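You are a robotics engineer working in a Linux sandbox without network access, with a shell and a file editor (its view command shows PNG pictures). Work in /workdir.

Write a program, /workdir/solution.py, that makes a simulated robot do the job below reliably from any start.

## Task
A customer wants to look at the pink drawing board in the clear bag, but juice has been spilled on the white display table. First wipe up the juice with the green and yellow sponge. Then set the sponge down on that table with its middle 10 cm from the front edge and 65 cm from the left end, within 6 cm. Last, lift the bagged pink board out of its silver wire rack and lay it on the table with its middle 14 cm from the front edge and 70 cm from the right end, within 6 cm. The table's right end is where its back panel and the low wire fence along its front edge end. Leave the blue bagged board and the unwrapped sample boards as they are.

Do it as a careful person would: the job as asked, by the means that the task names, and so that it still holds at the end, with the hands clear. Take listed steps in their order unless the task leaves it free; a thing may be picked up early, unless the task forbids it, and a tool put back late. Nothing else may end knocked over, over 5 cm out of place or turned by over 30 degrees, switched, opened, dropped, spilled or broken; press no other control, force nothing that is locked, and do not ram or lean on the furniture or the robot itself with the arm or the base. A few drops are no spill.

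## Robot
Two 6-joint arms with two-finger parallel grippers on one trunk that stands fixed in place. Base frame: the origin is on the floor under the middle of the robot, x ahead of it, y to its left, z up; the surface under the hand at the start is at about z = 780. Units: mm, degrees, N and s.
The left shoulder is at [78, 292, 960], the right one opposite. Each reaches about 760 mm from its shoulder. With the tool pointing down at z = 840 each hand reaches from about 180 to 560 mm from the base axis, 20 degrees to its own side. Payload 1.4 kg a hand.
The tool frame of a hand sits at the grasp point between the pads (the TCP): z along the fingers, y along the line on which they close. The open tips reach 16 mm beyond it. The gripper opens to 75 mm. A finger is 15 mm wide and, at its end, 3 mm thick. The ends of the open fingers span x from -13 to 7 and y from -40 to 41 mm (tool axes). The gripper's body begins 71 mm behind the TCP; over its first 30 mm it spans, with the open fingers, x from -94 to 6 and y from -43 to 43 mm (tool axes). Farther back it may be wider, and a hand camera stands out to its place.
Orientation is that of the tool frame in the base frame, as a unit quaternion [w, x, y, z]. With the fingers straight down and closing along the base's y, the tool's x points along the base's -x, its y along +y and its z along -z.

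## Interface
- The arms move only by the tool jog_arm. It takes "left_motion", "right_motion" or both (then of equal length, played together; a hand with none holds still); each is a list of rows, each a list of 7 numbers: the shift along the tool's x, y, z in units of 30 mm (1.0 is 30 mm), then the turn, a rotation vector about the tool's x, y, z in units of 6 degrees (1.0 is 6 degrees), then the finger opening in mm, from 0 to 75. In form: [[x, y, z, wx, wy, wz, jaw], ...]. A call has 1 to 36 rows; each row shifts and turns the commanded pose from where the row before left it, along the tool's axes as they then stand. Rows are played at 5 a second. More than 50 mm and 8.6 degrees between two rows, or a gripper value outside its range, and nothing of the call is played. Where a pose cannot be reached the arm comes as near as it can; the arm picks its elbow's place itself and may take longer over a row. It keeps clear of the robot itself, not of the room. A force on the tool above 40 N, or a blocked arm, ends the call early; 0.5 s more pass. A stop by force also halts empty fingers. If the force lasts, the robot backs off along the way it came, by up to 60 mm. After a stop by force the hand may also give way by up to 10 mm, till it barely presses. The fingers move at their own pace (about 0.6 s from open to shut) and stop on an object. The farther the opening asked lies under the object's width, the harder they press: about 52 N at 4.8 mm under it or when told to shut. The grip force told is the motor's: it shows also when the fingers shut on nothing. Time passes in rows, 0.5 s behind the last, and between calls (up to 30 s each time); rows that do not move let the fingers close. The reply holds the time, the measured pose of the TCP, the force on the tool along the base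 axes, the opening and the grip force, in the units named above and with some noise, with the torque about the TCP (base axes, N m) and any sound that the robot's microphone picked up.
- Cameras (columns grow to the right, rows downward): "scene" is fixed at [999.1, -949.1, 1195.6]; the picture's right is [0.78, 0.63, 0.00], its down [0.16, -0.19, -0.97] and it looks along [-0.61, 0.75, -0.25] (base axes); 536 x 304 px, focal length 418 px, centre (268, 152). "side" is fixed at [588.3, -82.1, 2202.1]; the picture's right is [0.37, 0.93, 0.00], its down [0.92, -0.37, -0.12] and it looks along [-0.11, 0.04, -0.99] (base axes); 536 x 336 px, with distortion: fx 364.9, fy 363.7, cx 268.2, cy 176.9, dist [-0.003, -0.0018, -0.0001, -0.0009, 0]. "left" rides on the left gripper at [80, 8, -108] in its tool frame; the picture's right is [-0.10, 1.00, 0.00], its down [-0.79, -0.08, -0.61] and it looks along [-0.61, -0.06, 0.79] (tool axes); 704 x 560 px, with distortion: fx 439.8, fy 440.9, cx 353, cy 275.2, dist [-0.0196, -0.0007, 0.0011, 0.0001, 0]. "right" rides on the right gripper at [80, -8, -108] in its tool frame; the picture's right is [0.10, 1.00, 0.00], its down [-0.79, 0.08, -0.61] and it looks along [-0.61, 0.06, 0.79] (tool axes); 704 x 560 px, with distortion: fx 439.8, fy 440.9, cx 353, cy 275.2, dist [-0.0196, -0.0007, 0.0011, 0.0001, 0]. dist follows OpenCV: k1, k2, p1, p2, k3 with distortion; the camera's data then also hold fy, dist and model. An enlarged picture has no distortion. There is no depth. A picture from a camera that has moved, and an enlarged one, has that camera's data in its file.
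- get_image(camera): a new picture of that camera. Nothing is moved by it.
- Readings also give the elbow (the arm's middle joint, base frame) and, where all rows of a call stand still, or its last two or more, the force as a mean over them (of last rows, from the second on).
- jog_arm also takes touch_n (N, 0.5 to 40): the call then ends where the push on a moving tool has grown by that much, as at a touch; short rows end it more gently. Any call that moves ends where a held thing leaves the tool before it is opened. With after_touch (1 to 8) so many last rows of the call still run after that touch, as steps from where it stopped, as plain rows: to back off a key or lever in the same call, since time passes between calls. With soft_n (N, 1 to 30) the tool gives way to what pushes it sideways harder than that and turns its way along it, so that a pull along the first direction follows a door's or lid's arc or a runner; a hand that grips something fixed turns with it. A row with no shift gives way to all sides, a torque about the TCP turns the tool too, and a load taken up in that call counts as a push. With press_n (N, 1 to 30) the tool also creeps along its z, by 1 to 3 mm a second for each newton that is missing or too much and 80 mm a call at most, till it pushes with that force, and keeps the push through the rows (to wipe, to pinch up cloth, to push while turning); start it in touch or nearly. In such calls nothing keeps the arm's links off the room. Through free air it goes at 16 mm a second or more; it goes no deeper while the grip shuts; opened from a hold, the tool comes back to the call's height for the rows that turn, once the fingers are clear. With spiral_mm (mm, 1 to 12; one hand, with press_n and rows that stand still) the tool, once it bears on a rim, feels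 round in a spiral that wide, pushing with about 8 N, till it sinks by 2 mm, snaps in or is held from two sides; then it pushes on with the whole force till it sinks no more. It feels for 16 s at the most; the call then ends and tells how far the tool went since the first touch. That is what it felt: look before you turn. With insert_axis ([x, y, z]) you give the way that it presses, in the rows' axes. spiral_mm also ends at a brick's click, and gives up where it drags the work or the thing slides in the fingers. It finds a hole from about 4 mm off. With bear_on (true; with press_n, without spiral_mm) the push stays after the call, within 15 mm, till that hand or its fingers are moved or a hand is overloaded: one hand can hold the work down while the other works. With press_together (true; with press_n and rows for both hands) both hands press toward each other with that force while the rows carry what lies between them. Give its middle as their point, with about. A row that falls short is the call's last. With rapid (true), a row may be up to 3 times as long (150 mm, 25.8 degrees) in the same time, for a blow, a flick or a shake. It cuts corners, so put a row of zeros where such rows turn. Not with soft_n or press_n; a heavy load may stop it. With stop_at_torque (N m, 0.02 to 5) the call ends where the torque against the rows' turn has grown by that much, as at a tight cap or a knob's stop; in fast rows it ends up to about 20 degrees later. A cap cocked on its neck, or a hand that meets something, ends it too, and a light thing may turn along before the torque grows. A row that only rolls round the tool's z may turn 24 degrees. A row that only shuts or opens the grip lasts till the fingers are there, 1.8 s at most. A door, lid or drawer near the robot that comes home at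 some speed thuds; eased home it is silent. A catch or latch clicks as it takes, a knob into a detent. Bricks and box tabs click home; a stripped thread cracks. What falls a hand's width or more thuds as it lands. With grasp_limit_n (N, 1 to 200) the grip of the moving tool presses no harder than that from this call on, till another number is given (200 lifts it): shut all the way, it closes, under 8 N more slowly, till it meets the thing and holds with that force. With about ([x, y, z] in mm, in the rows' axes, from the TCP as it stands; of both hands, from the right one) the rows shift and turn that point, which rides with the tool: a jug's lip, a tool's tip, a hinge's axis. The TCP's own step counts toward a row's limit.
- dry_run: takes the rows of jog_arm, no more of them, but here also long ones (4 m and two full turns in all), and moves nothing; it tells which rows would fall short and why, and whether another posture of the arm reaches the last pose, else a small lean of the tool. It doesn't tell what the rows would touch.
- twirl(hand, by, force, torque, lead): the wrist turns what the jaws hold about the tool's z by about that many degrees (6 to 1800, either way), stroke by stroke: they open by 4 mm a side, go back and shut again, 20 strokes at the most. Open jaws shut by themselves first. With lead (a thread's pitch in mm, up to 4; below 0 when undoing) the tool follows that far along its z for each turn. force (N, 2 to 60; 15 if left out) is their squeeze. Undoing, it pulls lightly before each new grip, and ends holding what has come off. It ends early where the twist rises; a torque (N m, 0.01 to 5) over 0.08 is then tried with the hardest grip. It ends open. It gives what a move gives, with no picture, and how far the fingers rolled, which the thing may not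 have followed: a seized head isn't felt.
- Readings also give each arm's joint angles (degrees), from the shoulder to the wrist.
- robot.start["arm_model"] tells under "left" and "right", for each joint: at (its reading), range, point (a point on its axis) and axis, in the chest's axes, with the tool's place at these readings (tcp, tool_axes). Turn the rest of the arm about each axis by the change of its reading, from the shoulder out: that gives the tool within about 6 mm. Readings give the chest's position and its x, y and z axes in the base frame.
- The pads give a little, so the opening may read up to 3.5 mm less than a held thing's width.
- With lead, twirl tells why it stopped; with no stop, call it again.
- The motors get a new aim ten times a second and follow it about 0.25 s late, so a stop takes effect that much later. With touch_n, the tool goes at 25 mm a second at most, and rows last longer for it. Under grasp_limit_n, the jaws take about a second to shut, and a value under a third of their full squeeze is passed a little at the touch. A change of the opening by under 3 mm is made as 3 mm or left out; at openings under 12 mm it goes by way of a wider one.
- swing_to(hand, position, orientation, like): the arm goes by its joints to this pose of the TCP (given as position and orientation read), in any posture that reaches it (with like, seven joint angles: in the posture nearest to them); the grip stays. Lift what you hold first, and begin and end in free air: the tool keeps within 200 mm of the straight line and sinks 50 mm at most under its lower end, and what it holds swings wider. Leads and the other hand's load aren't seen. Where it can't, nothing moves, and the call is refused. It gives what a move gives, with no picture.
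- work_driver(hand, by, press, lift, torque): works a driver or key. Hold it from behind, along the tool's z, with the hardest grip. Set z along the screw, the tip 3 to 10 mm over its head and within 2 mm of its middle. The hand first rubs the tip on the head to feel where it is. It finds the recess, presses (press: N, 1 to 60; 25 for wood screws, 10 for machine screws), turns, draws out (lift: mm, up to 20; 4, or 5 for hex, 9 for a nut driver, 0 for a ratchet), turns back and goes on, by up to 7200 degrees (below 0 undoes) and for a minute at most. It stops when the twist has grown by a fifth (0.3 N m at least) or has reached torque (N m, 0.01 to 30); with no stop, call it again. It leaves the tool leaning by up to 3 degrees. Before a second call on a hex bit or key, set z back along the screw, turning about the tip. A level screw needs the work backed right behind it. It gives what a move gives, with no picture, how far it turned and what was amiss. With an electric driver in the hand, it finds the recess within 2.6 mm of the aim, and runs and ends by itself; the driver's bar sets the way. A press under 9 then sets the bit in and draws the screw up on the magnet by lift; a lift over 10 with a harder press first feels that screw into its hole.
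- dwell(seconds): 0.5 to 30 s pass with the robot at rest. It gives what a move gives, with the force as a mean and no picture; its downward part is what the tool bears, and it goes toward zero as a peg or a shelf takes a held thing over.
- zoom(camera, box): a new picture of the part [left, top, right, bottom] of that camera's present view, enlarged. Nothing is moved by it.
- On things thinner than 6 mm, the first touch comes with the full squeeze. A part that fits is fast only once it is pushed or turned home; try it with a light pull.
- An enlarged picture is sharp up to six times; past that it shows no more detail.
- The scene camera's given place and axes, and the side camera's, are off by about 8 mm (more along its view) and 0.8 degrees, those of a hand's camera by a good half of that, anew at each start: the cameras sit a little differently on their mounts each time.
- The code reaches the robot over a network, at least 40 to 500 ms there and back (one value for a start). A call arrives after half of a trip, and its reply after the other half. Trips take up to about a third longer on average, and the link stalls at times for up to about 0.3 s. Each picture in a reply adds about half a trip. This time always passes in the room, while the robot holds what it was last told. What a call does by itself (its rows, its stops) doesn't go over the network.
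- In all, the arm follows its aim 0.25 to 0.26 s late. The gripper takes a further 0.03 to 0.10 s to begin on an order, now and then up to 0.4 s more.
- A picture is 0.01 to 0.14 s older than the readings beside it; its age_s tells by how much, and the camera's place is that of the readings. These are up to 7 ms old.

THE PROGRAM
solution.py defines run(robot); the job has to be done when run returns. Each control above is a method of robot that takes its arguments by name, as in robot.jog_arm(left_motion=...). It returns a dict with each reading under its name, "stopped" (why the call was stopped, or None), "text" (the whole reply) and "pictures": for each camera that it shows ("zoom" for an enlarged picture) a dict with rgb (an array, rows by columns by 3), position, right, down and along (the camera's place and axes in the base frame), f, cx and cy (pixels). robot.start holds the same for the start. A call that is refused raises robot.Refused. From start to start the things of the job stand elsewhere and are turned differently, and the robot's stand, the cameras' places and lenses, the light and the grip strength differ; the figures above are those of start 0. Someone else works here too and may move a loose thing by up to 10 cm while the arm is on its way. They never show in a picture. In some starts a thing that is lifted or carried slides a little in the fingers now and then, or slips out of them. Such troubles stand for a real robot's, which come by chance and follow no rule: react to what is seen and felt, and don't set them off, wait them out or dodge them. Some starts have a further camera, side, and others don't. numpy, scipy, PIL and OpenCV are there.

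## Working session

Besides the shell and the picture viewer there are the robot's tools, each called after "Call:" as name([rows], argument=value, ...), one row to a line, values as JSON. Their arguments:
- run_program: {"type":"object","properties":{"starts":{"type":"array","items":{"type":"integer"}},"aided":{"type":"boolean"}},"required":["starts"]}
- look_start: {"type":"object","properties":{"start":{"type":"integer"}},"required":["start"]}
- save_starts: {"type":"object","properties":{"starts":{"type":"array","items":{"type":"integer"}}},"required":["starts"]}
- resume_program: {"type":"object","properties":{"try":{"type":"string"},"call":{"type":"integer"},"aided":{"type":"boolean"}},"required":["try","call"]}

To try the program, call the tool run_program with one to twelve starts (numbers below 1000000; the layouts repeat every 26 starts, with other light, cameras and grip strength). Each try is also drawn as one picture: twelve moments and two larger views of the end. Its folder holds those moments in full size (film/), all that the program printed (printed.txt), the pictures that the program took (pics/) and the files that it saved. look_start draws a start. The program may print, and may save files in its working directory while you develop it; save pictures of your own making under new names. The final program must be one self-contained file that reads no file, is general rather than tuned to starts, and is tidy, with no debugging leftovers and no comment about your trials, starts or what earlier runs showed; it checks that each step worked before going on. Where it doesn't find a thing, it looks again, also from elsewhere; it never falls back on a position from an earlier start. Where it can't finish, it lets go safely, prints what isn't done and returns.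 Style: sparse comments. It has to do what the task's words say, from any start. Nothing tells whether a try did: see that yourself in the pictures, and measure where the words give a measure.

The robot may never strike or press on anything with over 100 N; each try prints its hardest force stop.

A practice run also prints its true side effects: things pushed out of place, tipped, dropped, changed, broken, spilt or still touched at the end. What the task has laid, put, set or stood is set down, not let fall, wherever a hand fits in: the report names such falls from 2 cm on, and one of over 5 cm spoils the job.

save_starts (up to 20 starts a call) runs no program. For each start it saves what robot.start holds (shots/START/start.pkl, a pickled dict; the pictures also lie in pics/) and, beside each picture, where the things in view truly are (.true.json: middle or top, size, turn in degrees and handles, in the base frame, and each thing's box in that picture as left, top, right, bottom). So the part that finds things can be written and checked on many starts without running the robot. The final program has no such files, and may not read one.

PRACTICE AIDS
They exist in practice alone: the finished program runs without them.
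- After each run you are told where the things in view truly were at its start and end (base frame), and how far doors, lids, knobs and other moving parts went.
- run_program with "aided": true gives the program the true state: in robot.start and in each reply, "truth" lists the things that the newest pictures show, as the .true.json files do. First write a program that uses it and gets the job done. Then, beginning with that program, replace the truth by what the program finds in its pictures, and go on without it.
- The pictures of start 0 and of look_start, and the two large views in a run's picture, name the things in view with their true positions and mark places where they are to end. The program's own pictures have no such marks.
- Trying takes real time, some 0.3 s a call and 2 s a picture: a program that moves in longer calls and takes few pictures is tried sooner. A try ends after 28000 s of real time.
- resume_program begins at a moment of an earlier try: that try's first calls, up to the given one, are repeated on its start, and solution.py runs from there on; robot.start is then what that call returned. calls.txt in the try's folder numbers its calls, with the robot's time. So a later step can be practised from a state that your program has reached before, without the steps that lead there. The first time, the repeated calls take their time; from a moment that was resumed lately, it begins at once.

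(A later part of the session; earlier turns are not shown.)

```bash
cd /workdir; cat src/d_job.py
```

```text
# ---------------------------------------------------------------- the job

PARK = {"left": (-60, 0, 90, 70, 90, 0), "right": (0, -25, 80, 80, 90, 0)}
SURVEY = {
    "left": [(-60, 30, 50, 70, 90, -10), (-40, 20, 65, 75, 110, -10), (-35, 15, 85, 75, 75, -65),
             (50, 0, 100, 60, 115, -95), (25, 25, 75, 75, 100, 55), (10, 20, 85, 75, 100, -15),
             (0, -10, 90, 80, 90, 0)],
    "right": [(-35, -15, 80, 80, 60, 110), (-25, 0, 55, 82, 90, 0), (25, -30, 75, 75, 75, -100),
              (45, 30, 60, 70, 110, -75), (55, 5, 95, 45, 110, -95), (45, -15, 85, 82, 90, 0),
              (55, 0, 85, 82, 90, 55), (45, 10, 100, 50, 75, 95), (20, 0, 75, 80, 65, 30)],
}
OVER_TABLE = [(0, -15, 97, 80, 90, 0), (25, -15, 92, 80, 90, 0), (-20, -15, 97, 80, 90, 0)]
OVER_SPILL = [(45, -15, 85, 82, 90, 0)]
AT_RACK = (-52, -26, 98, 80, 57, 45)
OVER_RACK = [(-35, -15, 80, 80, 60, 110), AT_RACK, (35, -10, 85, 80, 135, -110), AT_RACK]
OVER_BOARD = [(45, -10, 60, 80, 115, -110), (20, -10, 65, 80, 100, -110)]
TURNING_OVER = (20, -12, 70, 50, 105, 10)
LAYING = (60, 30, 95, 0, 140, -55)

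FACE_UP = axes([0, -1, 0], [-1, 0, 0], [0, 0, -1])
EDGE_ON = axes([1, 0, 0], [0, 0, 1], [0, -1, 0])
SPONGE_LEAN = 30
GRASP_DEPTH = 45
HANDLE = shift(-8, BOARD[1] / 2 - GRASP_DEPTH) @ EDGE_ON
APPROACH = GRASP_DEPTH + 32
OVERHANG = 19
# shift, added lean and share of righting; these aims lead the hand, which sags under the load
LIFT = [((22, 3, 70), 5, 0.3), ((25, 5, 170), 8, 0.7), ((0, 8, 235), 24, 1.0)]
WITHDRAWAL = [(20, 5, 4), (40, 14, 12), (55, 28, 21), (62, 70, 28)]


def leaning(heading, lean):
    """The tool leaning outward from straight down, with its camera on the near side."""
    return turn(z=heading) @ turn(y=-lean) @ DOWN


def racked(lean):
    """A board that leans towards the robot, handle up."""
    return turn(y=-lean) @ axes([0, 1, 0], [0, 0, 1], [1, 0, 0])


def lying(x, y, tilt=0.0):
    """A board face up, with its handle side raised about its far edge."""
    return shift(x + BOARD[1] / 2, y) @ turn(y=tilt) @ shift(-BOARD[1] / 2, 0, BOARD[2] / 2) @ FACE_UP


def poking(x, y, z):
    """The shut fingers with their tips at a point, one above the other."""
    return shift(x, y, z) @ turn(z=25) @ turn(y=50) @ FACE_UP @ EDGE_ON @ shift(z=-16)


def pivoted(pose, angle):
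    """The pose pitched down about its own point."""
    return shift(*pose[:3, 3]) @ turn(y=angle) @ shift(*-pose[:3, 3]) @ pose


def handle_grasp(board):
    """The hand round the handle of a leaning board, at a lean that the arm can take."""
    lean = np.degrees(np.arcsin(board[2, 2]))
    return pivoted(board @ HANDLE @ shift(z=-13), lean - np.clip(lean, 28, 55)) @ shift(z=13)


def heading_of(pose):
    return np.degrees(np.arctan2(pose[1, 0], pose[0, 0]))


def first(results, missing):
    for result in results:
        if result is not None:
            return result
    raise Trouble(missing + " was not found")


def raise_hand(arm):
    arm.jaw = OPEN
    place = shift(*arm.pose[:3, 3])
    if place[2, 3] < 170:
        arm.move(shift(35, 0, 60) @ place @ leaning(0, 15), shift(0, 0, 220) @ place @ leaning(0, 45))
    arm.swing(np.r_[arm.joints[0], PARK[arm.side][1:]])
    arm.swing(PARK[arm.side])


def survey(arm, way, depths):
    """Calibrates the arm on the table's front edge and returns the y of the table's end on its side."""
    postures, views = SURVEY[arm.side], []
    for view in arm.looks(postures):
        views.append(view)
        if len(views) % len(postures) == 0 and calibrate(arm, views):
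            outward = views[0::len(postures)] + views[1::len(postures)]
            ends = np.sort([end for end in (table_end(view, way, depths) for view in outward) if end is not None])
            note(arm.side, 'ends', ends)  #DBG
            if len(ends) > 1 and np.diff(ends).min() < 25:
                return ends[np.diff(ends).argmin():][:2].mean()
    raise Trouble("the table's front edge and %s end were not found" % arm.side)


class Job:
    def __init__(self, robot):
        self.left, self.right = Arm(robot, "left"), Arm(robot, "right")
        self.sponge_depth = self.first_grasp = None

    def measure_table(self):
        raise_hand(self.right)
        raise_hand(self.left)
        self.board_goal = np.array([140.0, survey(self.right, -1, (400, 740)) + 700])
        self.right.swing(PARK["right"])
        self.sponge_goal = np.array([100.0, survey(self.left, 1, (45, 200)) - 650])
        note('goals', self.sponge_goal, self.board_goal)  #DBG

    # ------------------------------------------------------------ sponge

    def look_for_sponge(self):
        return first(map(find_sponge, self.left.looks(OVER_TABLE)), "the sponge")

    def sponge_grasp(self, pose, height):
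        """The grasp across the sponge that suits the wrist best, and the posture over it."""
        options = []
        for heading, roll in product((heading_of(pose), heading_of(pose) + 180), (0, 10, -10, 20, -20)):
            grasp = shift(*pose[:2, 3], height - 9 + abs(roll) / 3) @ leaning(heading, SPONGE_LEAN) @ turn(x=roll)
            low, room = self.left.posture(grasp, np.array([0, 45, 65, 70, 90, 0.0]))
            high, more_room = self.left.posture(grasp @ shift(z=-110), low)
            options.append((min(room, more_room, 5) - abs(roll) / 8 - abs(low[5]) / 100, grasp, high))
        merit, grasp, high = max(options, key=lambda option: option[0])
        if merit < -2:
            raise Trouble("the sponge is out of reach")
        return grasp, high

    def reach_sponge(self, sponge):
        """Brings the open fingers round the sponge; False if it is no longer where it was seen."""
        arm = self.left
        grasp, hover = self.sponge_grasp(*sponge[::2])
        arm.swing(hover)
        for back in (45, 0):
            sponge = find_sponge(arm.look())
            told('sponge')  #DBG
            if sponge is None:
                break
            seen, grasp = grasp, self.sponge_grasp(*sponge[::2])[0]
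            change = np.abs(difference(seen, grasp))
            if change[:3].max() > 25 or change[3:].max() > 20:
                break
            arm.move(grasp @ shift(z=-back), step=15)
            if back == 0:
                self.sponge_depth = grasp[2, 3]
                return True
            arm.settle(arm.target)
        arm.sag = np.zeros(6)
        arm.swing(hover)
        return False

    def pick_up_sponge(self):
        arm = self.left
        for _ in range(6):
            if self.reach_sponge(self.look_for_sponge()):
                arm.grip(0, least_width=8, grasp_limit_n=12)
                arm.grip(0, least_width=8)
                arm.sag = np.zeros(6)
                arm.move(shift(max(60 - arm.target[0, 3], 0), 0, 30) @ arm.target, step=15)
                return
        raise Trouble("the sponge could not be picked up")

    def release_sponge(self):
        """Draws the open fingers off slowly and sees that the sponge has not snagged on one."""
        arm = self.left
        arm.grip(OPEN)
        self.sponge_depth, down = None, arm.target
        for _ in range(3):
            arm.move(down, down @ shift(z=-70), step=6)
            sponge = find_sponge(arm.look())
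            told('sponge')  #DBG
            if sponge is not None and np.linalg.norm(sponge[0][:2, 3] - down[:2, 3]) < 25:
                break
            note('SNAG?')  #DBG
        arm.move(shift(z=40) @ arm.target)

    def with_sponge(self, action):
        """Does something with the sponge in hand, picking it up again if it slips."""
        for _ in range(6):
            try:
                if self.sponge_depth is None:
                    self.pick_up_sponge()
                return action()
            except Slipped:
                note('SLIPPED sponge')  #DBG
                self.release_sponge()
        raise Trouble("the sponge keeps slipping")

    def sponge_at(self, x, y, lift):
        return shift(x, y, self.sponge_depth + lift) @ leaning(-10, SPONGE_LEAN)

    def strokes(self, wet):
        low, high = wet.min(0), wet.max(0)
        lanes = np.linspace(low[0] + 5, high[0] - 25, int((high[0] - low[0]) / 25) + 2)
        for x in np.clip(lanes, 50, 215):
            self.left.move(self.sponge_at(x, high[1] + 50, 30))
            self.left.move(self.sponge_at(x, high[1] + 50, -20), self.sponge_at(x, low[1] - 35, -20),
                           self.sponge_at(x, low[1] - 35, 30), step=15)
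        self.left.move(self.sponge_at(*self.sponge_goal, 30))

    def juice_left(self, wet):
        """The points that are still wet in and round a patch."""
        xs = np.arange(max(wet[:, 0].min() - 50, 5), min(wet[:, 0].max() + 50, 280), 2.0)
        ys = np.arange(wet[:, 1].min() - 90, wet[:, 1].max() + 60, 2.0)
        for view in self.right.looks(OVER_SPILL):
            left_over, clear = juice(view, xs, ys, 0.08)
            note('wet', left_over.sum() * 4, clear.mean())  #DBG
            if clear.mean() > 0.9:
                self.right.swing(PARK["right"])
                return grid(xs, ys)[left_over]
        raise Trouble("the wiped patch could not be seen")

    def wipe(self):
        spill = wet = first(map(find_spill, self.left.looks(OVER_TABLE)), "the spill")
        note('spill', wet.min(0), wet.max(0))  #DBG
        for _ in range(4):
            self.with_sponge(lambda: self.strokes(wet))
            wet = self.juice_left(spill)
            if len(wet) < 25:
                return
        raise Trouble("some juice is left")

    def set_sponge_down(self):
        for _ in range(5):
            if self.sponge_depth is None and np.linalg.norm(self.look_for_sponge()[0][:2, 3] - self.sponge_goal) < 30:
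                told('sponge')  #DBG
                return
            self.with_sponge(lambda: self.left.move(*(self.sponge_at(*self.sponge_goal, z) for z in (30, -8)), step=12))
            self.release_sponge()
        raise Trouble("the sponge does not stay in its place")

    # ------------------------------------------------------------ board

    def look_in_rack(self):
        guesses = [shift(x, y) @ racked(lean) @ shift(0, BOARD[1] / 2, BOARD[2] / 2)
                   for x in range(40, 240, 15) for y in range(-620, -200, 20) for lean in range(5, 75, 10)]
        views = self.right.looks(OVER_RACK)
        for above, aslant in zip(views, views):
            pose = find_board([above, aslant], guesses, [30, 30, 30, 10, 10, 10])
            told('bagged drawing board', 'three-hoop board rack')  #DBG
            if pose is not None:
                return above, pose
        raise Trouble("the bagged board was not found in its rack")

    def reach_board(self):
        """Brings the open fingers round the board's handle; None if it is no longer where it was seen."""
        arm = self.right
        overview, board = self.look_in_rack()
        hovers = (arm.posture(shift(z=up) @ handle_grasp(board) @ shift(z=-APPROACH), np.array(AT_RACK, float))
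                  for up in (50, 25, 0))
        hover = first((joints for joints, room in hovers if room > 2), "a way to the board")
        arm.swing(hover)
        for back in (APPROACH, 0):
            board = find_board([overview, arm.look()], [board], [15, 15, 15, 5, 5, 5])
            told('bagged drawing board')  #DBG
            if board is None:
                break
            arm.move(handle_grasp(board) @ shift(z=-back), step=15)
            if back == 0:
                return handle_grasp(board)
            arm.settle(arm.target)
        arm.sag = np.zeros(6)
        arm.swing(hover)
        return None

    def slide_since(self, width):
        """How far the board has slid out of the fingers since its edge appeared that wide."""
        return (-self.right.eye[2, 3] - GRASP_DEPTH) * (width / edge_width(self.right.look()) - 1)

    def lift_board(self):
        """Lifts the board clear of the rack; if it slides in the fingers, stands it back and takes it deeper."""
        arm = self.right
        grasp, width = first((self.reach_board() for _ in range(4)), "a steady hold on the board"), None
        if self.first_grasp is None:
            self.first_grasp = grasp
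        for _ in range(3):
            arm.grip(0, least_width=20, grasp_limit_n=200)
            width = width or edge_width(arm.look())
            arm.sag, arm.trail, way = np.zeros(6), [arm.aim], [grasp]
            inhand(arm)  #DBG
            for step, lean, share in LIFT:
                way.append(shift(*step) @ pivoted(grasp @ nudge(share * difference(grasp, self.first_grasp)), -lean))
                arm.move(way[-1], step=15)
                slid = self.slide_since(width)
                inhand(arm); note('slid', round(slid, 1))  #DBG
                if slid > 14:
                    break
            else:
                return
            note('REGRASP')  #DBG
            arm.move(*(pose @ shift(z=-min(0.85 * slid, 45)) for pose in way[::-1]), step=12)
            inhand(arm)  #DBG
            arm.grip(50)
            inhand(arm)  #DBG
            arm.move(grasp @ shift(z=5), step=8)
            inhand(arm); note('left', self.slide_since(width))  #DBG
            if self.slide_since(width) > 14:
                break
        raise Slipped("the board has shifted in its rack")

    def look_for_board(self, guesses):
        """The board's pose if it is seen in the plane of the guesses, else None."""
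        for view in self.left.looks(OVER_BOARD):
            pose = find_board([view], guesses, [20, 20, 8, 3, 3, 10])
            if pose is not None:
                alignment, height = (inverse(guesses[0]) @ pose)[2, 2:]
                note('plane', round(np.degrees(np.arccos(alignment))), round(height))  #DBG
                if alignment > np.cos(np.radians(15)) and abs(height) < 35:
                    return pose
        return None

    def hold_on_board(self):
        """The tool's pose on the board, which may have slid or swivelled on the way."""
        tool = self.right.pose
        board = self.look_for_board([tool @ nudge([u, 0, v, 0, angle, 0]) @ inverse(HANDLE)
                                     for u in range(-90, 91, 15) for v in (0, 20, 40) for angle in range(-40, 41, 10)])
        told('bagged drawing board')  #DBG
        if board is None:
            return HANDLE
        held = inverse(board) @ tool
        note('held', difference(HANDLE, held))  #DBG
        return shift(*held[:2, 3]) @ turn(z=heading_of(held)) @ EDGE_ON

    def lower_board(self):
        """Lays the board beside the fence, with its handle over the front edge to leave room for the lower finger."""
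        arm, y = self.right, self.board_goal[1] + 22
        arm.swing(TURNING_OVER, step=25, angle=5)
        inhand(arm)  #DBG
        hover = shift(-10, 0, 130) @ lying(HANDLE[1, 3] - OVERHANG, y, 20) @ HANDLE
        # dipping the bag's header card lets it fall back if it has flopped over
        arm.swing(arm.posture(shift(z=60) @ hover @ turn(z=-20), np.array(LAYING, float))[0], step=25, angle=5)
        arm.play([arm.aim] * 6)
        inhand(arm)  #DBG
        arm.move(hover, step=15, angle=4)
        inhand(arm)  #DBG
        held = self.hold_on_board()
        x = held[1, 3] - OVERHANG
        arm.move(shift(z=30) @ lying(x, y, 20) @ held, step=15)
        arm.move(lying(x, y, 16) @ held, step=8)
        # a slack grip lets the board pivot flat between the fingers
        arm.grip(0, grasp_limit_n=4)
        arm.move(*(pivoted(lying(x, y, tilt) @ held, slack) for tilt, slack in ((10, 9), (5, 17), (0, 25))), step=8)
        self.left.look(); told('bagged drawing board')  #DBG
        arm.grip(OPEN)
        flat = shift(z=-4) @ arm.target
        arm.settle(flat, tries=2)
        self.left.look(); told('bagged drawing board')  #DBG
        arm.move(*(shift(-back, 0, up) @ pivoted(flat, pitch) for back, up, pitch in WITHDRAWAL), step=8, angle=4)
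        arm.sag = np.zeros(6)

    def board_on_table(self):
        return self.look_for_board([lying(x, self.board_goal[1] + y) @ turn(z=yaw) for x in range(35, 200, 15)
                                    for y in range(-100, 150, 15) for yaw in range(-30, 31, 10)])

    def slide_board_in(self, board):
        """Pushes the board in by its edge, on a line through its centre of weight."""
        arm, depth = self.right, self.board_goal[0] - 10
        slope = np.clip((self.board_goal[1] - board[1, 3]) / max(depth - board[0, 3], 1), -0.35, 0.35)
        offset = np.clip(HANDLE[0, 3] + slope * BOARD[1] / 2 - 5 * (heading_of(board) + 90), -75, 75)
        tip = apply(board, [offset, BOARD[1] / 2, 0])[:2]
        arm.grip(0, grasp_limit_n=20)
        behind = min(tip[0], -OVERHANG - GRASP_DEPTH) - 20
        arm.move(poking(behind, tip[1], 62), poking(behind, tip[1], 20), step=15)
        arm.settle(arm.target, tries=1)
        for _ in range(4):
            if board is None or board[0, 3] > depth - 5:
                break
            tip += (depth - board[0, 3]) * np.array([1, 1.6 * slope])
            arm.move(poking(*tip, 20), step=6)
            board = self.board_on_table()
        arm.sag = np.zeros(6)
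        arm.move(poking(*tip - [35, 0], 37))

    def clear_right_hand(self):
        arm = self.right
        arm.jaw, arm.least_width = np.clip(arm.width, 0, OPEN), -OPEN
        if arm.pose[2, 3] < 280:
            clear = arm.pose @ shift(z=-APPROACH)
            if arm.width < BOARD[2] or arm.posture(clear)[1] < 2:
                clear = arm.pose
            arm.move(clear, shift(z=max(180 - clear[2, 3], 0)) @ clear)
        arm.jaw = OPEN
        arm.swing(TURNING_OVER)

    def lay_board(self):
        self.left.swing(OVER_BOARD[0])
        for _ in range(4):
            try:
                self.lift_board()
                self.lower_board()
            except Slipped:
                note('SLIPPED board')  #DBG
                self.clear_right_hand()
            board = self.board_on_table()
            if board is not None:
                self.slide_board_in(board)
                break
        self.clear_right_hand()
        board = self.board_on_table()
        if board is None or np.linalg.norm(board[:2, 3] - self.board_goal) > 50:
            raise Trouble("the board is not seen in its place")

    # ------------------------------------------------------------ giving up

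    def let_go(self):
        """Puts down what is still held: the sponge on the table, the board back in its rack."""
        if self.sponge_depth is not None:
            x, y = self.left.pose[:2, 3]
            self.left.least_width = -OPEN
            self.left.move(self.sponge_at(np.clip(x, 50, 140), y, 0), step=12)
            self.release_sponge()
        arm = self.right
        if arm.width > arm.least_width > 0:
            arm.play(arm.trail[::-1])
            arm.grip(OPEN)
        self.clear_right_hand()


def run(robot):
    job = Job(robot)
    steps = [("find the table's edges", job.measure_table), ("wipe up the juice", job.wipe),
             ("set the sponge down", job.set_sponge_down), ("lay the board on the table", job.lay_board),
             ("check the sponge's place", job.set_sponge_down)]
    for number, (_, step) in enumerate(steps):
        try:
            step()
        except (Trouble, robot.Refused) as trouble:
            note(traceback.format_exc())  #DBG
            print("Not done: %s (%s)." % (", ".join(name for name, _ in steps[number:]), trouble))
            try:
                job.let_go()
            except (Trouble, robot.Refused) as trouble:
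                print("The hands are not clear (%s)." % trouble)
            return
```

```bash
cd /workdir; cat src/a_base.py
```

```text
"""Wipe up the juice, put the sponge away, and lay the bagged board on the display table."""
from itertools import product

import cv2
import numpy as np
from scipy import ndimage
from scipy.optimize import least_squares
from scipy.spatial.transform import Rotation

TABLE_HEIGHT = 780.0
HOLE_PITCH = 25.0
HOLE_INSET = 29.0
SPONGE = (90.0, 60.0, 32.0)
BOARD = (458.0, 291.0, 36.0)
BOARD_OUTLINE = [(125, 142), (191, 91), (209, 57), (225, -15), (216, -79), (203, -104), (168, -139)]
BOARD_SHELL = 27.0
OPEN = 75.0
JOINTS = [0, 1, 3, 4, 5, 6]
FINGERTIPS = np.array([[4.5, -40.2, 16.0], [4.5, 40.2, 16.0]])


class Trouble(Exception):
    pass


class Slipped(Trouble):
    pass


# ---------------------------------------------------------------- geometry

def shift(x=0.0, y=0.0, z=0.0):
    pose = np.eye(4)
    pose[:3, 3] = x, y, z
    return pose


def turn(x=0.0, y=0.0, z=0.0):
    pose = np.eye(4)
    pose[:3, :3] = cv2.Rodrigues(np.radians([x, y, z]))[0]
    return pose


def nudge(change):
    return shift(*change[:3]) @ turn(*change[3:])


def axes(x, y, z, origin=(0, 0, 0)):
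    return np.vstack([np.column_stack([x, y, z, origin]), [0, 0, 0, 1]]).astype(float)


def inverse(pose):
    return np.linalg.inv(pose)


def apply(pose, points):
    return np.asarray(points, float) @ pose[:3, :3].T + pose[:3, 3]


def difference(a, b):
    """The shift and the turn from pose a to pose b, in a's axes."""
    step = inverse(a) @ b
    return np.r_[step[:3, 3], Rotation.from_matrix(step[:3, :3]).as_rotvec(degrees=True)]


def between(a, b, step, angle):
    change = difference(a, b)
    count = int(max(np.linalg.norm(change[:3]) / step, np.linalg.norm(change[3:]) / angle)) + 1
    return [a @ nudge(change * (k + 1) / count) for k in range(count)]


DOWN = turn(y=180)


# ---------------------------------------------------------------- cameras

def camera_pose(picture):
    return axes(picture["right"], picture["down"], picture["along"], picture["position"])


class View:
    """A picture of a hand's camera; its place follows the arm's calibration."""

    def __init__(self, arm, picture):
        self.arm, self.rgb = arm, picture["rgb"]
        self.joints = arm.solve(camera_pose(picture) @ inverse(arm.eye), arm.joints)[0]
        self.focal = np.array([picture["f"], picture.get("fy", picture["f"])])
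        self.centre = np.array([picture["cx"], picture["cy"]]) - 0.5
        self.dist = np.array(picture.get("dist", np.zeros(5)), float)
        self.size = np.array(self.rgb.shape[1::-1])

    @property
    def pose(self):
        return self.arm.true(self.joints) @ self.arm.eye @ nudge(self.arm.mount)

    def project(self, points, pose=None):
        local = apply(inverse(self.pose if pose is None else pose), points)
        flat = np.clip(local[..., :2] / np.maximum(local[..., 2:], 1e-3), -20, 20)
        x, y = flat[..., 0], flat[..., 1]
        k1, k2, p1, p2, k3 = self.dist
        r = np.minimum(x * x + y * y, 1.5)
        bend = np.stack([2 * p1 * x * y + p2 * (r + 2 * x * x), p1 * (r + 2 * y * y) + 2 * p2 * x * y], -1)
        return self.centre + self.focal * (flat * (1 + r * (k1 + r * (k2 + r * k3)))[..., None] + bend)

    def on_level(self, pixels, height=0.0):
        flat = ((np.asarray(pixels, float) - self.centre) / self.focal).reshape(-1, 1, 2)
        flat = cv2.undistortPoints(flat, np.eye(3), self.dist).reshape(-1, 2)
        pose = self.pose
        rays = np.c_[flat, np.ones(len(flat))] @ pose[:3, :3].T
        return pose[:3, 3] + rays * ((height - pose[2, 3]) / np.minimum(rays[:, 2:], -1e-3))

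    def depths(self, height):
        """For each pixel, the x at which its ray meets a level."""
        pixels = grid(*(np.arange(2, size, 4) for size in self.size))[..., :2].transpose(1, 0, 2)
        coarse = self.on_level(pixels, height)[:, 0].reshape(pixels.shape[:2])
        return cv2.resize(coarse, tuple(self.size.tolist()))

    def sample(self, image, points):
        """The image's values at points in space, and which of the points are in clear sight."""
        pixels = self.project(points).astype(np.float32)
        clear = cv2.remap((~self.arm.hidden).astype(np.uint8), pixels, None, cv2.INTER_NEAREST) > 0
        return cv2.remap(image, pixels, None, cv2.INTER_LINEAR), clear


def grid(xs, ys, height=0.0):
    return np.stack(np.meshgrid(xs, ys, [height], indexing="ij"), -1)[:, :, 0].astype(float)


# ---------------------------------------------------------------- arms

class Arm:
    """Works in the table's frame: x from its front edge, y to the left, z from its top."""

    def __init__(self, robot, side):
        self.robot, self.side = robot, side
        model, chest = robot.start["arm_model"][side], np.array(robot.start["chest position"])
        self.zero = np.array(model["at"])[JOINTS]
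        self.limits = np.array(model["range"])[JOINTS]
        self.twists = []
        for point, axis in zip(np.array(model["point"])[JOINTS] + chest, np.array(model["axis"])[JOINTS]):
            twist = np.zeros((4, 4))
            twist[:3, :3] = np.cross(np.eye(3), axis / np.linalg.norm(axis))
            twist[:3, 3] = -twist[:3, :3] @ point
            self.twists.append(twist)
        self.home = shift(*(model["tcp"] + chest))
        self.home[:3, :3] = Rotation.from_matrix(np.transpose(model["tool_axes"])).as_matrix()
        self.bias, self.mount, self.sag = np.zeros((3, 6))
        self.origin = np.array([0.0, 0.0, TABLE_HEIGHT])
        self.read(robot.start)
        self.aim, self.jaw, self.least_width = self.joints, min(self.width, OPEN), -OPEN
        self.trail = []
        self.eye = inverse(self.reading) @ camera_pose(robot.start["pictures"][side])

    def forward(self, joints, with_twists=False):
        pose, twists = np.eye(4), []
        for twist, angle in zip(self.twists, np.radians(joints - self.zero)):
            if with_twists:
                twists.append(pose @ twist @ inverse(pose))
            pose = pose @ (np.eye(4) + np.sin(angle) * twist + (1 - np.cos(angle)) * twist @ twist)
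        return (pose @ self.home, twists) if with_twists else pose @ self.home

    def true(self, joints):
        return shift(*-self.origin) @ self.forward(joints + self.bias)

    def solve(self, goal, seed):
        """Joint angles for a pose, and whether they reach it."""
        joints = np.array(seed, float)
        for _ in range(30):
            pose, twists = self.forward(joints, True)
            error = np.r_[goal[:3, 3] - pose[:3, 3], 300 * cv2.Rodrigues(goal[:3, :3] @ pose[:3, :3].T)[0].ravel()]
            if np.linalg.norm(error) < 0.05:
                return joints, True
            slope = np.array([np.r_[t[:3] @ pose[:, 3], 300 * t[[2, 0, 1], [1, 2, 0]]] for t in twists])
            change = np.degrees(np.linalg.solve(slope @ slope.T + 25 * np.eye(6), slope @ error))
            joints += change / max(1, np.abs(change).max() / 15)
        return joints, False

    def room(self, joints):
        return np.minimum(joints - self.limits[:, 0], self.limits[:, 1] - joints).min()

    def posture(self, goal, seed=None):
        """The command for a true pose, and the degrees left to the nearest joint limit."""
        joints, reached = self.solve(shift(*self.origin) @ goal, (self.aim if seed is None else seed) + self.bias - self.sag)
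        joints = joints - self.bias + self.sag
        return joints, self.room(joints) if reached else -99.0

    def read(self, reply):
        w, x, y, z = reply[self.side + "_orientation"]
        self.reading = shift(*reply[self.side + "_position"])
        self.reading[:3, :3] = Rotation.from_quat([x, y, z, w]).as_matrix()
        self.joints = np.array(reply[self.side + "_joint angles"])[JOINTS]
        self.width = reply[self.side + "_width"]
        self.force = np.array(reply.get(self.side + "_mean force", reply[self.side + "_ft_force"]))

    @property
    def pose(self):
        return self.true(self.joints)

    @property
    def target(self):
        return self.true(self.aim - self.sag)

    def play(self, postures, **options):
        """Returns why the motion was stopped, or None."""
        for first in range(0, len(postures), 36):
            part = postures[first:first + 36]
            poses = [self.forward(joints) for joints in [self.aim] + part]
            rows = [(difference(a, b) / [30, 30, 30, 6, 6, 6]).tolist() + [float(self.jaw)]
                    for a, b in zip(poses, poses[1:])]
            reply = self.robot.jog_arm(**{self.side + "_motion": rows}, **options)
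            self.read(reply)
            self.aim = part[-1]
            stopped = reply["stopped"] or ("out of reach" if "out of reach" in reply["text"] else None)
            note(self.side, 'play', len(rows), options, 'p', self.pose[:3, 3], 'err', difference(self.target, self.pose), 'q', self.joints, 'F', self.force, 'w', self.width, stopped or '')  #DBG
            if stopped:
                self.aim = self.joints + self.sag
                return stopped
            self.trail += part
        return None

    def plan(self, goals, step, angle):
        postures, last = [self.aim], self.target
        for goal in goals:
            for pose in between(last, goal, step, angle):
                joints, room = self.posture(pose, postures[-1])
                if room < min(0.5, self.room(self.aim) - 1):
                    note('unreachable', pose[:3, 3], joints, room)  #DBG
                    raise Trouble("a pose is out of the %s arm's reach" % self.side)
                postures.append(joints)
            last = goal
        return postures[1:]

    def move(self, *goals, step=30, angle=6, **options):
        self.expect_free(self.play(self.plan(goals, step, angle), **options))

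    def swing(self, joints, step=42, angle=7.5):
        way = np.linspace(self.aim, joints, 201)
        postures, last = [], self.forward(self.aim)
        for here, ahead in zip(way, way[1:]):
            change = difference(last, self.forward(ahead))
            if np.linalg.norm(change[:3]) > step or np.linalg.norm(change[3:]) > angle:
                postures.append(here)
                last = self.forward(here)
        self.expect_free(self.play(postures + [way[-1]]))

    def settle(self, goal, tolerance=2.0, tries=3):
        """Takes up the joints' sag, in free air."""
        for _ in range(tries):
            error = difference(goal, self.pose)
            if np.linalg.norm(error[:3]) < tolerance and np.linalg.norm(error[3:]) < tolerance:
                return
            self.sag = self.aim - self.joints
            self.move(goal, step=10, angle=3)

    def grip(self, opening, least_width=-OPEN, **options):
        self.jaw, self.least_width = opening, least_width
        self.play([self.aim] * 3, **options)

    def expect_free(self, stopped):
        if self.width < self.least_width or "left the tool" in (stopped or ""):
            raise Slipped("the %s hand lost what it held" % self.side)
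        if stopped:
            raise Trouble("the %s arm was stopped: %s" % (self.side, stopped))

    def look(self):
        return View(self, self.robot.get_image(camera=self.side)["pictures"][self.side])

    def looks(self, postures, rounds=3):
        """Views from the given postures, then from others beside them."""
        for aside in (0, 8, -8)[:rounds]:
            for joints in postures:
                self.swing(np.add(joints, [aside, -abs(aside) / 2, 0, 0, 0, 0]))
                yield self.look()
```

```bash
cd /workdir; cat src/b_calib.py src/c_find.py src/z_dev.py; cat tr.sh; cat sum.py
```

```text
# ---------------------------------------------------------------- calibration on the table's holes

def dark_spots(view):
    grey = cv2.cvtColor(view.rgb, cv2.COLOR_RGB2GRAY)
    ground = cv2.medianBlur(grey, 31).astype(np.float32)
    dark = np.clip(1 - cv2.GaussianBlur(grey.astype(np.float32), (0, 0), 0.7) / np.maximum(ground, 1), 0, 1)
    mask = (dark > 0.2) & (ground > 0.55 * np.percentile(ground, 90))
    _, labels, stats, _ = cv2.connectedComponentsWithStats(mask.astype(np.uint8))
    corner, size, area = stats[:, :2], stats[:, 2:4], stats[:, 4]
    good = (area >= 3) & (area < 400) & (area > 0.45 * size.prod(1)) & (size.max(1) < 3 * size.min(1))
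    good &= (corner > 0).all(1) & (corner + size < view.size).all(1)
    return np.reshape(ndimage.center_of_mass(dark, labels, np.flatnonzero(good)), (-1, 2))[:, ::-1]


def row_model(row, points):
    """Where the hole of a given number lies, for evenly spaced holes seen in perspective."""
    k, places = np.array(list(row), float), points[list(row.values())]
    middle = places.mean(0)
    terms = np.c_[np.kron(np.c_[np.ones_like(k), k], np.eye(2)), -((places - middle) * k[:, None]).ravel()]
    fit = np.linalg.lstsq(np.r_[terms, [[0, 0, 0, 0, 40]]], np.r_[(places - middle).ravel(), 0], rcond=None)[0]
    return lambda number: middle + (fit[:2] + fit[2:4] * number) / (1 + fit[4] * number)


def follow_row(points, first, second):
    row = {0: first, 1: second}
    for way, number in ((1, 1), (-1, 0)):
        missed = 0
        while missed < (7 if len(row) > 5 else 1):
            number += way
            distance = np.linalg.norm(points - row_model(row, points)(number), axis=1)
            if distance.min() < 2.2:
                row[number], missed = distance.argmin(), 0
            else:
                missed += 1
    return row


def hole_row(view):
    """Running numbers and pixels of the holes along the table's front edge."""
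    pixels = dark_spots(view)
    if len(pixels) < 8:
        return None
    points = view.on_level(pixels)[:, :2]
    near = np.linalg.norm(points - view.pose[:2, 3], axis=1) < 800
    pixels, points = pixels[near], points[near]
    steps = points[None] - points[:, None]
    length = np.linalg.norm(steps, axis=2)
    rows, used = [], set()
    for first, second in zip(*np.nonzero((np.abs(length / HOLE_PITCH - 1) < 0.3) & (steps[..., 1] > 0.9 * length))):
        row = {} if first in used else follow_row(points, first, second)
        if len(row) >= 8 and len(row) > 0.6 * np.ptp(list(row)):
            used |= set(row.values())
            rows.append(row)
    if not rows:
        return None
    # the shelf below has holes too, nearer to the robot
    front = max(points[list(row.values()), 0].mean() for row in rows)
    row = max((row for row in rows if points[list(row.values()), 0].mean() > front - 40), key=len)
    return np.array(list(row)), pixels[list(row.values())]


def gripper_mask(views):
    brightest = cv2.GaussianBlur(np.max([view.rgb.max(2) for view in views], 0), (0, 0), 0.8)
    level = (np.percentile(brightest, 80) + np.percentile(brightest, 10)) / 2
    dark = cv2.morphologyEx((brightest < level).astype(np.uint8), cv2.MORPH_OPEN, np.ones((3, 3)))
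    labels = cv2.connectedComponents(dark)[1]
    return np.isin(labels, labels[-3]) & (labels > 0)


def fingertip_pixels(view, mask):
    tips = []
    for column, _ in view.project(FINGERTIPS, view.arm.eye).astype(int):
        rows, columns = np.nonzero(mask[:, column - 70:column + 70])
        tip = rows < rows.min() + 6
        tips.append([columns[tip].mean() + column - 70, rows.min() - 0.5])
    return np.array(tips)


def calibrate(arm, views):
    """Fits the joints' bias, the camera's mount and the table's place to the holes and the fingertips."""
    arm.bias, arm.mount, arm.origin = np.zeros(6), np.zeros(6), np.array([0.0, 0.0, TABLE_HEIGHT])
    seen = [(view, *row) for view, row in zip(views, map(hole_row, views)) if row]
    depths = np.array([view.on_level(pixels)[:, 0].mean() for view, _, pixels in seen])
    seen = [row for row, depth in zip(seen, depths) if abs(depth - np.median(depths)) < 70]
    if len(seen) < 4:
        return False
    mask = gripper_mask(views)
    tips = fingertip_pixels(views[0], mask)
    arm.hidden = cv2.dilate(mask.astype(np.uint8), np.ones((9, 9))) > 0
    spread = np.array([3, 1, 1, 2.5, 2.5, 2.5, 5, 5, 5, 0.5, 0.5, 0.5])

    def residuals(values, tie):
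        arm.bias, arm.mount = values[:6], values[6:12]
        front, rise, phase = values[12:15]
        arm.origin = np.array([front, 0, TABLE_HEIGHT + rise])
        errors = [values[:12] / spread, [rise / 5]]
        errors.append((views[0].project(FINGERTIPS, arm.eye @ nudge(arm.mount)) - tips).ravel() / 2)
        for (view, numbers, pixels), first in zip(seen, values[15:]):
            holes = np.outer(first + numbers * HOLE_PITCH, [0, 1, 0]) + [HOLE_INSET, 0, 0]
            errors.append((view.project(holes) - pixels).ravel() / (0.3 * np.sqrt(len(numbers))))
            errors.append([tie * np.sin((first - phase) * np.pi / HOLE_PITCH)])
        return np.concatenate(errors)

    firsts = [np.mean(view.on_level(pixels)[:, 1] - numbers * HOLE_PITCH) for view, numbers, pixels in seen]
    values = np.r_[np.zeros(12), arm.origin[0] + np.median(depths) - HOLE_INSET, 0, 0, firsts]
    values = least_squares(residuals, values, args=(0,), loss="soft_l1", f_scale=2).x
    values[14] = np.angle(np.exp(2j * np.pi * values[15:] / HOLE_PITCH).sum()) * HOLE_PITCH / (2 * np.pi)
    note('phases', (values[15:] - values[14] + 12.5) % 25 - 12.5, 'front', values[12:15])  #DBG
    fit = least_squares(residuals, values, args=(7,), loss="soft_l1", f_scale=2)
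    residuals(fit.x, 0)
    note(arm.side, 'calibrated', 'cost', round(fit.cost, 1), fit.x[:15], 'tips', fit.fun[13:17] * 2, [(len(n), float(np.abs(v.project(np.outer(o + n * HOLE_PITCH, [0, 1, 0]) + [HOLE_INSET, 0, 0]) - p).max().round(1))) for (v, n, p), o in zip(seen, fit.x[15:])])  #DBG
    return fit.cost < 25 * len(seen)


# ---------------------------------------------------------------- finding things

def colours(view):
    """Hue (degrees), saturation and brightness, with the table's white as the reference."""
    pixels = view.rgb[::4, ::4].reshape(-1, 3).astype(np.float32)
    plain = pixels[pixels.min(1) > 0.75 * pixels.max(1)]
    white = np.median(plain[plain.sum(1) >= np.percentile(plain.sum(1), 70)], axis=0)
    return cv2.cvtColor(cv2.GaussianBlur(view.rgb.astype(np.float32) / white, (0, 0), 0.8), cv2.COLOR_RGB2HSV)


def tinted(hsv, hues, saturation, brightness=(0.1, 9)):
    return (((hsv[..., 0] - hues[0]) % 360 < (hues[1] - hues[0]) % 360) & (hsv[..., 1] > saturation)
            & (hsv[..., 2] > brightness[0]) & (hsv[..., 2] < brightness[1]))


def tidy(mask):
    return ndimage.binary_closing(ndimage.binary_opening(mask, np.ones((3, 3))), np.ones((5, 5)))


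def blobs(mask, least):
    count, labels, stats, _ = cv2.connectedComponentsWithStats(mask.astype(np.uint8))
    return [labels == k for k in 1 + np.argsort(-stats[1:, 4]) if stats[k, 4] >= least]


def table_end(view, way, depths):
    """The y at which the white top gives way to something darker, going outward from the camera."""
    ys = view.pose[1, 3] + way * np.arange(0, 700, 2.0)
    grey, clear = view.sample(view.rgb.mean(2), grid(np.arange(*depths, 3.0), ys))
    shown = clear.mean(0) > 0.5
    profile = np.array([np.median(grey[clear[:, k], k]) if shown[k] else np.nan for k in range(len(ys))])
    windows = np.lib.stride_tricks.sliding_window_view(profile, 13)
    drop = np.nan_to_num(1 - np.median(windows[:, 8:], axis=1) / np.median(windows[:, :5], axis=1))
    steps = np.flatnonzero(drop > 0.05)
    if not len(steps):
        return None
    first = steps[0] + 4
    return ys[first + np.nanargmin(np.diff(profile[first:first + 10]))] + way


def juice(view, xs, ys, saturation):
    """Which points of a patch of the table are wet, and which are in clear sight."""
    hsv = colours(view)
    wet, clear = view.sample(tinted(hsv, (15, 43), saturation, (0.6, 9)).astype(np.float32), grid(xs, ys))
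    return cv2.morphologyEx(((wet > 0.5) & clear).astype(np.uint8), cv2.MORPH_OPEN, np.ones((3, 3))) > 0, clear


def find_spill(view):
    xs, ys = np.arange(10, 280, 2.0), np.arange(-300, 800, 2.0)
    wet, clear = juice(view, xs, ys, 0.12)
    for blob in blobs(wet, 150)[:1]:
        if clear[ndimage.binary_dilation(blob, iterations=4)].all():
            return grid(xs, ys)[blob]
    return None


def rim(view, blob):
    """Pixels on a blob's outer edge that are not cut off by the gripper or the picture's border."""
    contour = max(cv2.findContours(blob.astype(np.uint8), cv2.RETR_EXTERNAL, cv2.CHAIN_APPROX_NONE)[0], key=len)[:, 0]
    free = ndimage.binary_erosion(~view.arm.hidden, iterations=4)[contour[:, 1], contour[:, 0]]
    outer = outside(contour, contour) > -1.5
    pixels = contour[free & outer].astype(float)
    return pixels[::len(pixels) // 120 + 1]


def outside(pixels, corners):
    """How far each pixel lies outside the convex hull of the corners."""
    hull = corners[cv2.convexHull(np.float32(corners), returnPoints=False)[:, 0]].astype(float)
    sides = np.roll(hull, -1, axis=0) - hull
    normals = sides[:, ::-1] * [1, -1] / np.maximum(np.linalg.norm(sides, axis=1, keepdims=True), 1e-9)
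    return (pixels @ normals.T - (normals * hull).sum(1)).max(1)


def slab(outline, thickness):
    """The corners of a flat body from the right half of its outline."""
    return np.array([[side * x, y, face * thickness / 2] for x, y in outline for side in (1, -1) for face in (1, -1)])


def fit_body(corners, rims, guess, spread):
    """The pose at which a convex body's outline meets the rims seen, and each pixel's miss in mm."""
    cameras = [view.pose for view, _ in rims]
    scales = [np.linalg.norm(camera[:3, 3] - guess[:3, 3]) / view.focal[0] for camera, (view, _) in zip(cameras, rims)]

    def misses(values):
        body = apply(guess @ nudge(values * spread), corners)
        return np.concatenate([scale * (outside(pixels, view.project(body, camera)) + 0.5)
                               for (view, pixels), camera, scale in zip(rims, cameras, scales)])

    values = np.zeros(6)
    for loss in ("soft_l1", "cauchy"):
        values = least_squares(lambda v: np.r_[misses(v), 2 * v], values, loss=loss, f_scale=2, max_nfev=40).x
    return guess @ nudge(values * spread), np.abs(misses(values))


def filled(view, blob, body):
    """The share of a body's outline that a blob fills, and the share that is in sight."""
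    outline = cv2.convexHull(view.project(body).astype(np.int32))
    shown = (cv2.fillConvexPoly(np.zeros(blob.shape, np.uint8), outline, 1) > 0) & ~view.arm.hidden
    return (blob & shown).sum() / max(shown.sum(), 1), shown.sum() / max(cv2.contourArea(outline), 1)


def find_sponge(view):
    """The sponge's pose (x along its length) and its width and height as it lies."""
    hsv = colours(view)
    green = tinted(hsv, (85, 160), 0.2, (0.1, 0.7))
    mask = (green | tinted(hsv, (42, 85), 0.35, (0.1, 1.0))) & (view.depths(0) > -30) & (view.depths(SPONGE[2]) < 400)
    found = []
    for blob in blobs(tidy(mask) & ~view.arm.hidden, 500)[:8]:
        points = view.on_level(np.argwhere(blob)[::7, ::-1], SPONGE[2] / 2)[:, :2]
        middle, sides, angle = cv2.minAreaRect(np.float32(points))
        pixels = rim(view, blob)
        if not (-15 < middle[0] < 330 and 30 < min(sides) and max(sides) < 170 and len(pixels) > 30):
            continue
        for width, height in (SPONGE[1:], SPONGE[:0:-1]):
            x, y = SPONGE[0] / 2, width / 2
            corners = slab([(x, y - 4), (x - 4, y), (x, 4 - y), (x - 4, -y)], height)
            for yaw in (angle, angle + 90):
                guess = shift(*middle, height / 2) @ turn(z=yaw)
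                pose, misses = fit_body(corners, [(view, pixels)], guess, np.array([50, 50, 0, 0, 0, 45]))
                misfit = np.percentile(misses, 70)
                share, shown = filled(view, blob, apply(pose, corners))
                if misfit < 3.5 and share > 0.75 and shown > 0.7:
                    found.append((misfit + (height > width), pose, width, height))
    note('sponge', [(round(m, 1), p[:3, 3], round(np.degrees(np.arctan2(p[1, 0], p[0, 0]))), w) for m, p, w, h in found])  #DBG
    return min(found, key=lambda fit: fit[0])[1:] if found else None


def pink(view):
    return tidy(tinted(colours(view), (300, 352), 0.25))


def board_mask(view):
    """The board's pink shell together with the screen in its green frame."""
    mask = pink(view).astype(np.uint8)
    for frame in blobs(tinted(colours(view), (65, 125), 0.2), 300):
        cv2.fillConvexPoly(mask, cv2.convexHull(cv2.findNonZero(frame.astype(np.uint8))), 1)
    return tidy(mask)


def edge_width(view):
    """How many pixels wide the edge of the board in the hand appears."""
    band = cv2.morphologyEx(pink(view)[:200].astype(np.uint8), cv2.MORPH_OPEN, np.ones((17, 9)))
    return np.median([np.ptp(np.flatnonzero(row)) if row.any() else 1 for row in band])


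def find_board(views, guesses, spread):
    """The board's pose (x along its length, y to its handle, z out of its back), or None."""
    corners = slab(BOARD_OUTLINE, BOARD_SHELL) + [0, 0, (BOARD[2] - BOARD_SHELL) / 2]
    masks = [board_mask(view) for view in views]
    guesses = np.array(guesses)
    pose = guesses[np.argmax(sum(contrast(view, mask, guesses) for view, mask in zip(views, masks)))]
    for gate in (35, 12):
        rims = [(view, rim_near(view, mask, apply(pose, corners), gate)) for view, mask in zip(views, masks)]
        rims = [(view, pixels) for view, pixels in rims if len(pixels) >= 30]
        if len(rims) < len(views):
            return None
        pose, misses = fit_body(corners, rims, pose, np.array(spread, float))
    score = contrast(views[0], masks[0], pose[None])[0]
    note('board', pose[:3, 3], 'axes', pose[:3, 0] * 57.3, pose[:3, 2] * 57.3, 'misfit', round(np.median(misses), 1), 'score', round(score, 2))  #DBG
    return pose if np.median(misses) < 3.5 and score > 0.4 else None


def contrast(view, mask, poses):
    """For each pose, how much more of the mask lies just inside the board's outline than just outside."""
    ring = np.array(BOARD_OUTLINE + [(-x, y) for x, y in BOARD_OUTLINE[::-1]], float)
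    ring = np.vstack(np.linspace(ring, np.roll(ring, 1, axis=0), 3, endpoint=False))
    score = 0
    for sign, margin in ((1, -15), (-1, 35)):
        points = np.c_[ring * (1 + 2 * margin / np.array(BOARD[:2])), np.zeros(len(ring))]
        values, clear = view.sample(mask.astype(np.float32), points @ poses[:, :3, :3].transpose(0, 2, 1) + poses[:, None, :3, 3])
        score = score + sign * (values * clear).mean(1)
    return score


def rim_near(view, mask, body, gate):
    """Pixels on the mask's outer edges that lie within some millimetres of a body's outline."""
    contours = cv2.findContours(mask.astype(np.uint8), cv2.RETR_EXTERNAL, cv2.CHAIN_APPROX_NONE)[0]
    pixels = np.vstack([np.zeros((0, 1, 2), int), *contours])[:, 0]
    free = ndimage.binary_erosion(~view.arm.hidden, iterations=4)[pixels[:, 1], pixels[:, 0]]
    scale = np.linalg.norm(view.pose[:3, 3] - body.mean(0)) / view.focal[0]
    pixels = pixels[free & (np.abs(outside(pixels, view.project(body))) * scale < gate)].astype(float)
    return pixels[::len(pixels) // 150 + 1]


import pickle, traceback, time as _time
np.set_printoptions(precision=1, suppress=True, linewidth=250)
_dbg = open('dbg.txt', 'w'); _log = []; _state = {'n': 0}
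def note(*a):
    print('[%d]' % _state['n'], *a, file=_dbg, flush=True)
def keep(tag, *a):
    _log.append((tag, *a))
def told(*names):
    for t in _state.get('truth', []):
        if t['name'] in names:
            note('   truth', {k: v for k, v in t.items() if k not in ('box', 'size')})
def inhand(arm):
    arm.look()
    for t in _state.get('truth', []):
        if t['name'] == 'bagged drawing board':
            note('   inhand', apply(inverse(arm.reading), t['centre']), 'w', arm.width, t['centre'], t.get('yaw'), t.get('tilt'), t.get('foot_top_z'), [h.get('now') for h in _state['truth'] if h['name'] == 'header card'])
def true_of(name):
    return [t for t in _state['all'].values() if t['name'] == name][0]
class Recorder:
    def __init__(s, robot):
        s._r = robot; s.start = robot.start; s.Refused = robot.Refused
        _state['all'] = {t['name']: t for t in robot.start.get('truth', [])}
        _log.append(('start', robot.start))
    def __getattr__(s, name):
        def call(**k):
            r = getattr(s._r, name)(**k); _state['n'] += 1
            if r.get('pictures') and 'truth' in r:
                _state['truth'] = r['truth']; _state['all'].update({t['name']: t for t in r['truth']})
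            extra = [l for l in r['text'].split('\n') if name == 'jog_arm' and not l.startswith(('left_', 'right_', 'clock', 'chest')) and 'joints allow' not in l]
            if extra: note('   text', extra)
            _log.append((name, k, r, _state['n']))
            return r
        return call
_run = run
def run(robot):
    try:
        _run(Recorder(robot))
    except Exception:
        note(traceback.format_exc()); print(traceback.format_exc()[-600:])
    finally:
        note('cpu', _time.process_time())
        pickle.dump(_log, open('log.pkl', 'wb'))
#!/bin/bash
for r in $(ls /workdir/runs | tail -${1:-1}); do echo "== $r"; grep -E "FORCED|slid|REGRASP|SLIPPED|\] left -?[0-9]|Trouble:|Error|text|truth.*(bagged|rack)|held" /workdir/runs/$r/dbg.txt | sed -E "s/^\[[0-9]+\] *//; s/'name': //; s/bagged drawing //; s/'centre': //; s/\.0([],])/\1/g; s/np.float64//g; s/ +/ /g; s/\[ /[/g; s/, 'foot_top.*//; s/truth \{'board', /T/; s/truth \{'three-hoop board rack', /R/; s/'//g; s/, yaw://; s/, tilt://; s/(left -?[0-9]+)\..*/\1/" | uniq | cut -c1-120 | awk '{printf "%s | ", $0} END {print ""}' | cut -c1-${2:-2500}; done
import sys,glob,re
from dev import *
for d in sorted(glob.glob('/workdir/runs/%s*'%sys.argv[1]),key=lambda d:int(d.split('start')[-1])):
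    t=open(d+'/dbg.txt').read(); L=load_log(d); T={}
    for e in L:
        r=e[1] if e[0]=='start' else e[2]
        if isinstance(r,dict):
            for x in r.get('truth',[]): T[x['name']]=x
    c=lambda n:np.array(T[n].get('centre',T[n].get('top')))[:2]
    o=c('display table front')-[140,400] if 'display table front' in T else None
    ends=re.findall(r'goals (\[.*\]) (\[.*\])',t); g=[np.array(x.strip('[]').split(),float)[1] for x in ends[0]] if ends else [np.nan]*2
    print(d.split('start')[-1],'cost',re.findall(r'cost (\S+)',t),end=' ')
    if o is not None:
        print('stand',o-[395,0],'enderr',np.round(np.array(g)-o[1]-[450,0]),'sponge',c('sponge')-o-[100,450],'board',c('bagged drawing board')-o-[140,0],T['bagged drawing board'].get('yaw'),end=' ')
    print('slips',t.count('SLIPPED'),'regrasps',t.count('REGRASP'),'snags',t.count('SNAG'),'wet',re.findall(r'wet (\d+)',t),'inhand',[int(float(x.split()[2])) for x in re.findall(r'inhand \[(.*?)\]',t)],'rot',[x.split()[4] for x in re.findall(r'held \[(.*?)\]',t)],re.findall(r'\n\S*(?:Trouble|Slipped|Error|Refused): (.*)',t),'leant',re.findall(r'leant.*?(\d+) N',t),'drag',[int(float(x)) for x in re.findall(r"centre': \[(\S+),",t[t.find("grasp_limit_n': 4}"):]) ][:3],'stops',len(re.findall(r"play .*(stopped|out of reach)",t)))
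```

```bash
cd /workdir; python case.py 023_start30 'FORCE=[(3,0,0),(5,1,0),(8,4,0)]'; ls runs | grep -E "^(023|040|042)_"; ls runs | tail -8
```

```text
023_start105
023_start219
023_start26
023_start28
023_start30
023_start31
023_start330
023_start35
023_start40
023_start441
023_start46
023_start58
040_start1003
040_start10102
040_start2010
040_start3021
040_start4036
040_start46
040_start5047
040_start58
040_start6058
040_start7069
040_start8080
042_start66673
051_start1003
052_start1003
053_start66673
054_start10102
055_start30
056_start30
057_start30
058_start10102
```

Call:
resume_program(try="023_start30", call=67, aided=true)

```text
start 30: the program ran to its end; ended at 215 s after 60 calls; force stops 0; side effects: board front on the floor; board front was dropped, not set down; picture: runs/059_start30/film.png
truly, at the start (base frame, mm): sponge middle [472.0, 240.0, 796.0]; display table front top [535.0, 350.0, 780.0], turned -90.0 degrees; bagged drawing board middle [418.0, -472.0, 908.0], turned -90.0 degrees
truly, at the end (base frame, mm): sponge middle [499.0, 404.0, 796.0]; display table front top [535.0, 350.0, 780.0], turned -90.0 degrees; bagged drawing board middle [-60.0, -468.0, 18.0], turned -80.0 degrees
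truly, parts that move: header card turns from 0 (shut) to 90 (open) degrees: 14.2 at the start, -15.3 to 14.2 on the way, -15.3 at the end
Not done: lay the board on the table, check the sponge's place (the bagged board was not found in its rack).
```

```bash
cd /workdir; ./tr.sh 1 4000; grep -n "board \[" runs/059_start30/dbg.txt | cut -c1-200 | head -30
```

```text
== 059_start30
T[418, -472, 908] -90 128 | slid 0.4 | FORCED 3 0 0 | text [heard: thud, thud] | SLIPPED board | T[-59, -466, 37] -80 175 | T[-59, -467, 36] -80 175 | T[-60, -468, 18] -80 180 | <run_path>.Trouble: the bagged board was not found in its rack | 
4:[5] board [  26.3 -473.8  128.8] axes [ 0.2 57.3  0.1] [45.3 -0.2 35.2] misfit 0.8 score 0.7
7:[7] board [  26.5 -473.6  128.1] axes [ 0.3 57.3 -0.1] [45.3 -0.1 35.1] misfit 0.4 score 0.69
12:[11] board [  26.6 -473.2  129.5] axes [ 0.2 57.3 -0.1] [45.3 -0.1 35. ] misfit 0.4 score 0.72
30:[27] board [ 109.6 -129.1   18. ] axes [  8.7 -56.6  -0.1] [  0.1   0.1 -57.3] misfit 3.8 score 0.0
32:[29] board [154.3 123.6  18.5] axes [-47.  -32.8  -0.5] [  1.2  -0.9 -57.3] misfit 5.1 score 0.31
34:[31] board [ 97.6 132.1  12.9] axes [-49.1 -27.1 -11.7] [ 19.2 -12.1 -52.6] misfit 4.0 score 0.16
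36:[33] board [  17.6 -192.1   18.6] axes [-26.4 -50.9  -0.5] [  0.3   0.3 -57.3] misfit 3.7 score 0.0
40:[39] board [-133.  -369.1  -50.8] axes [-15.6  48.7 -25.8] [53.7 19.5  4.3] misfit 1.7 score -0.02
53:[55] board [-107.2 -318.6   30.4] axes [-12.1  55.3  -8.5] [50.5 14.6 22.8] misfit 1.7 score -0.12
```

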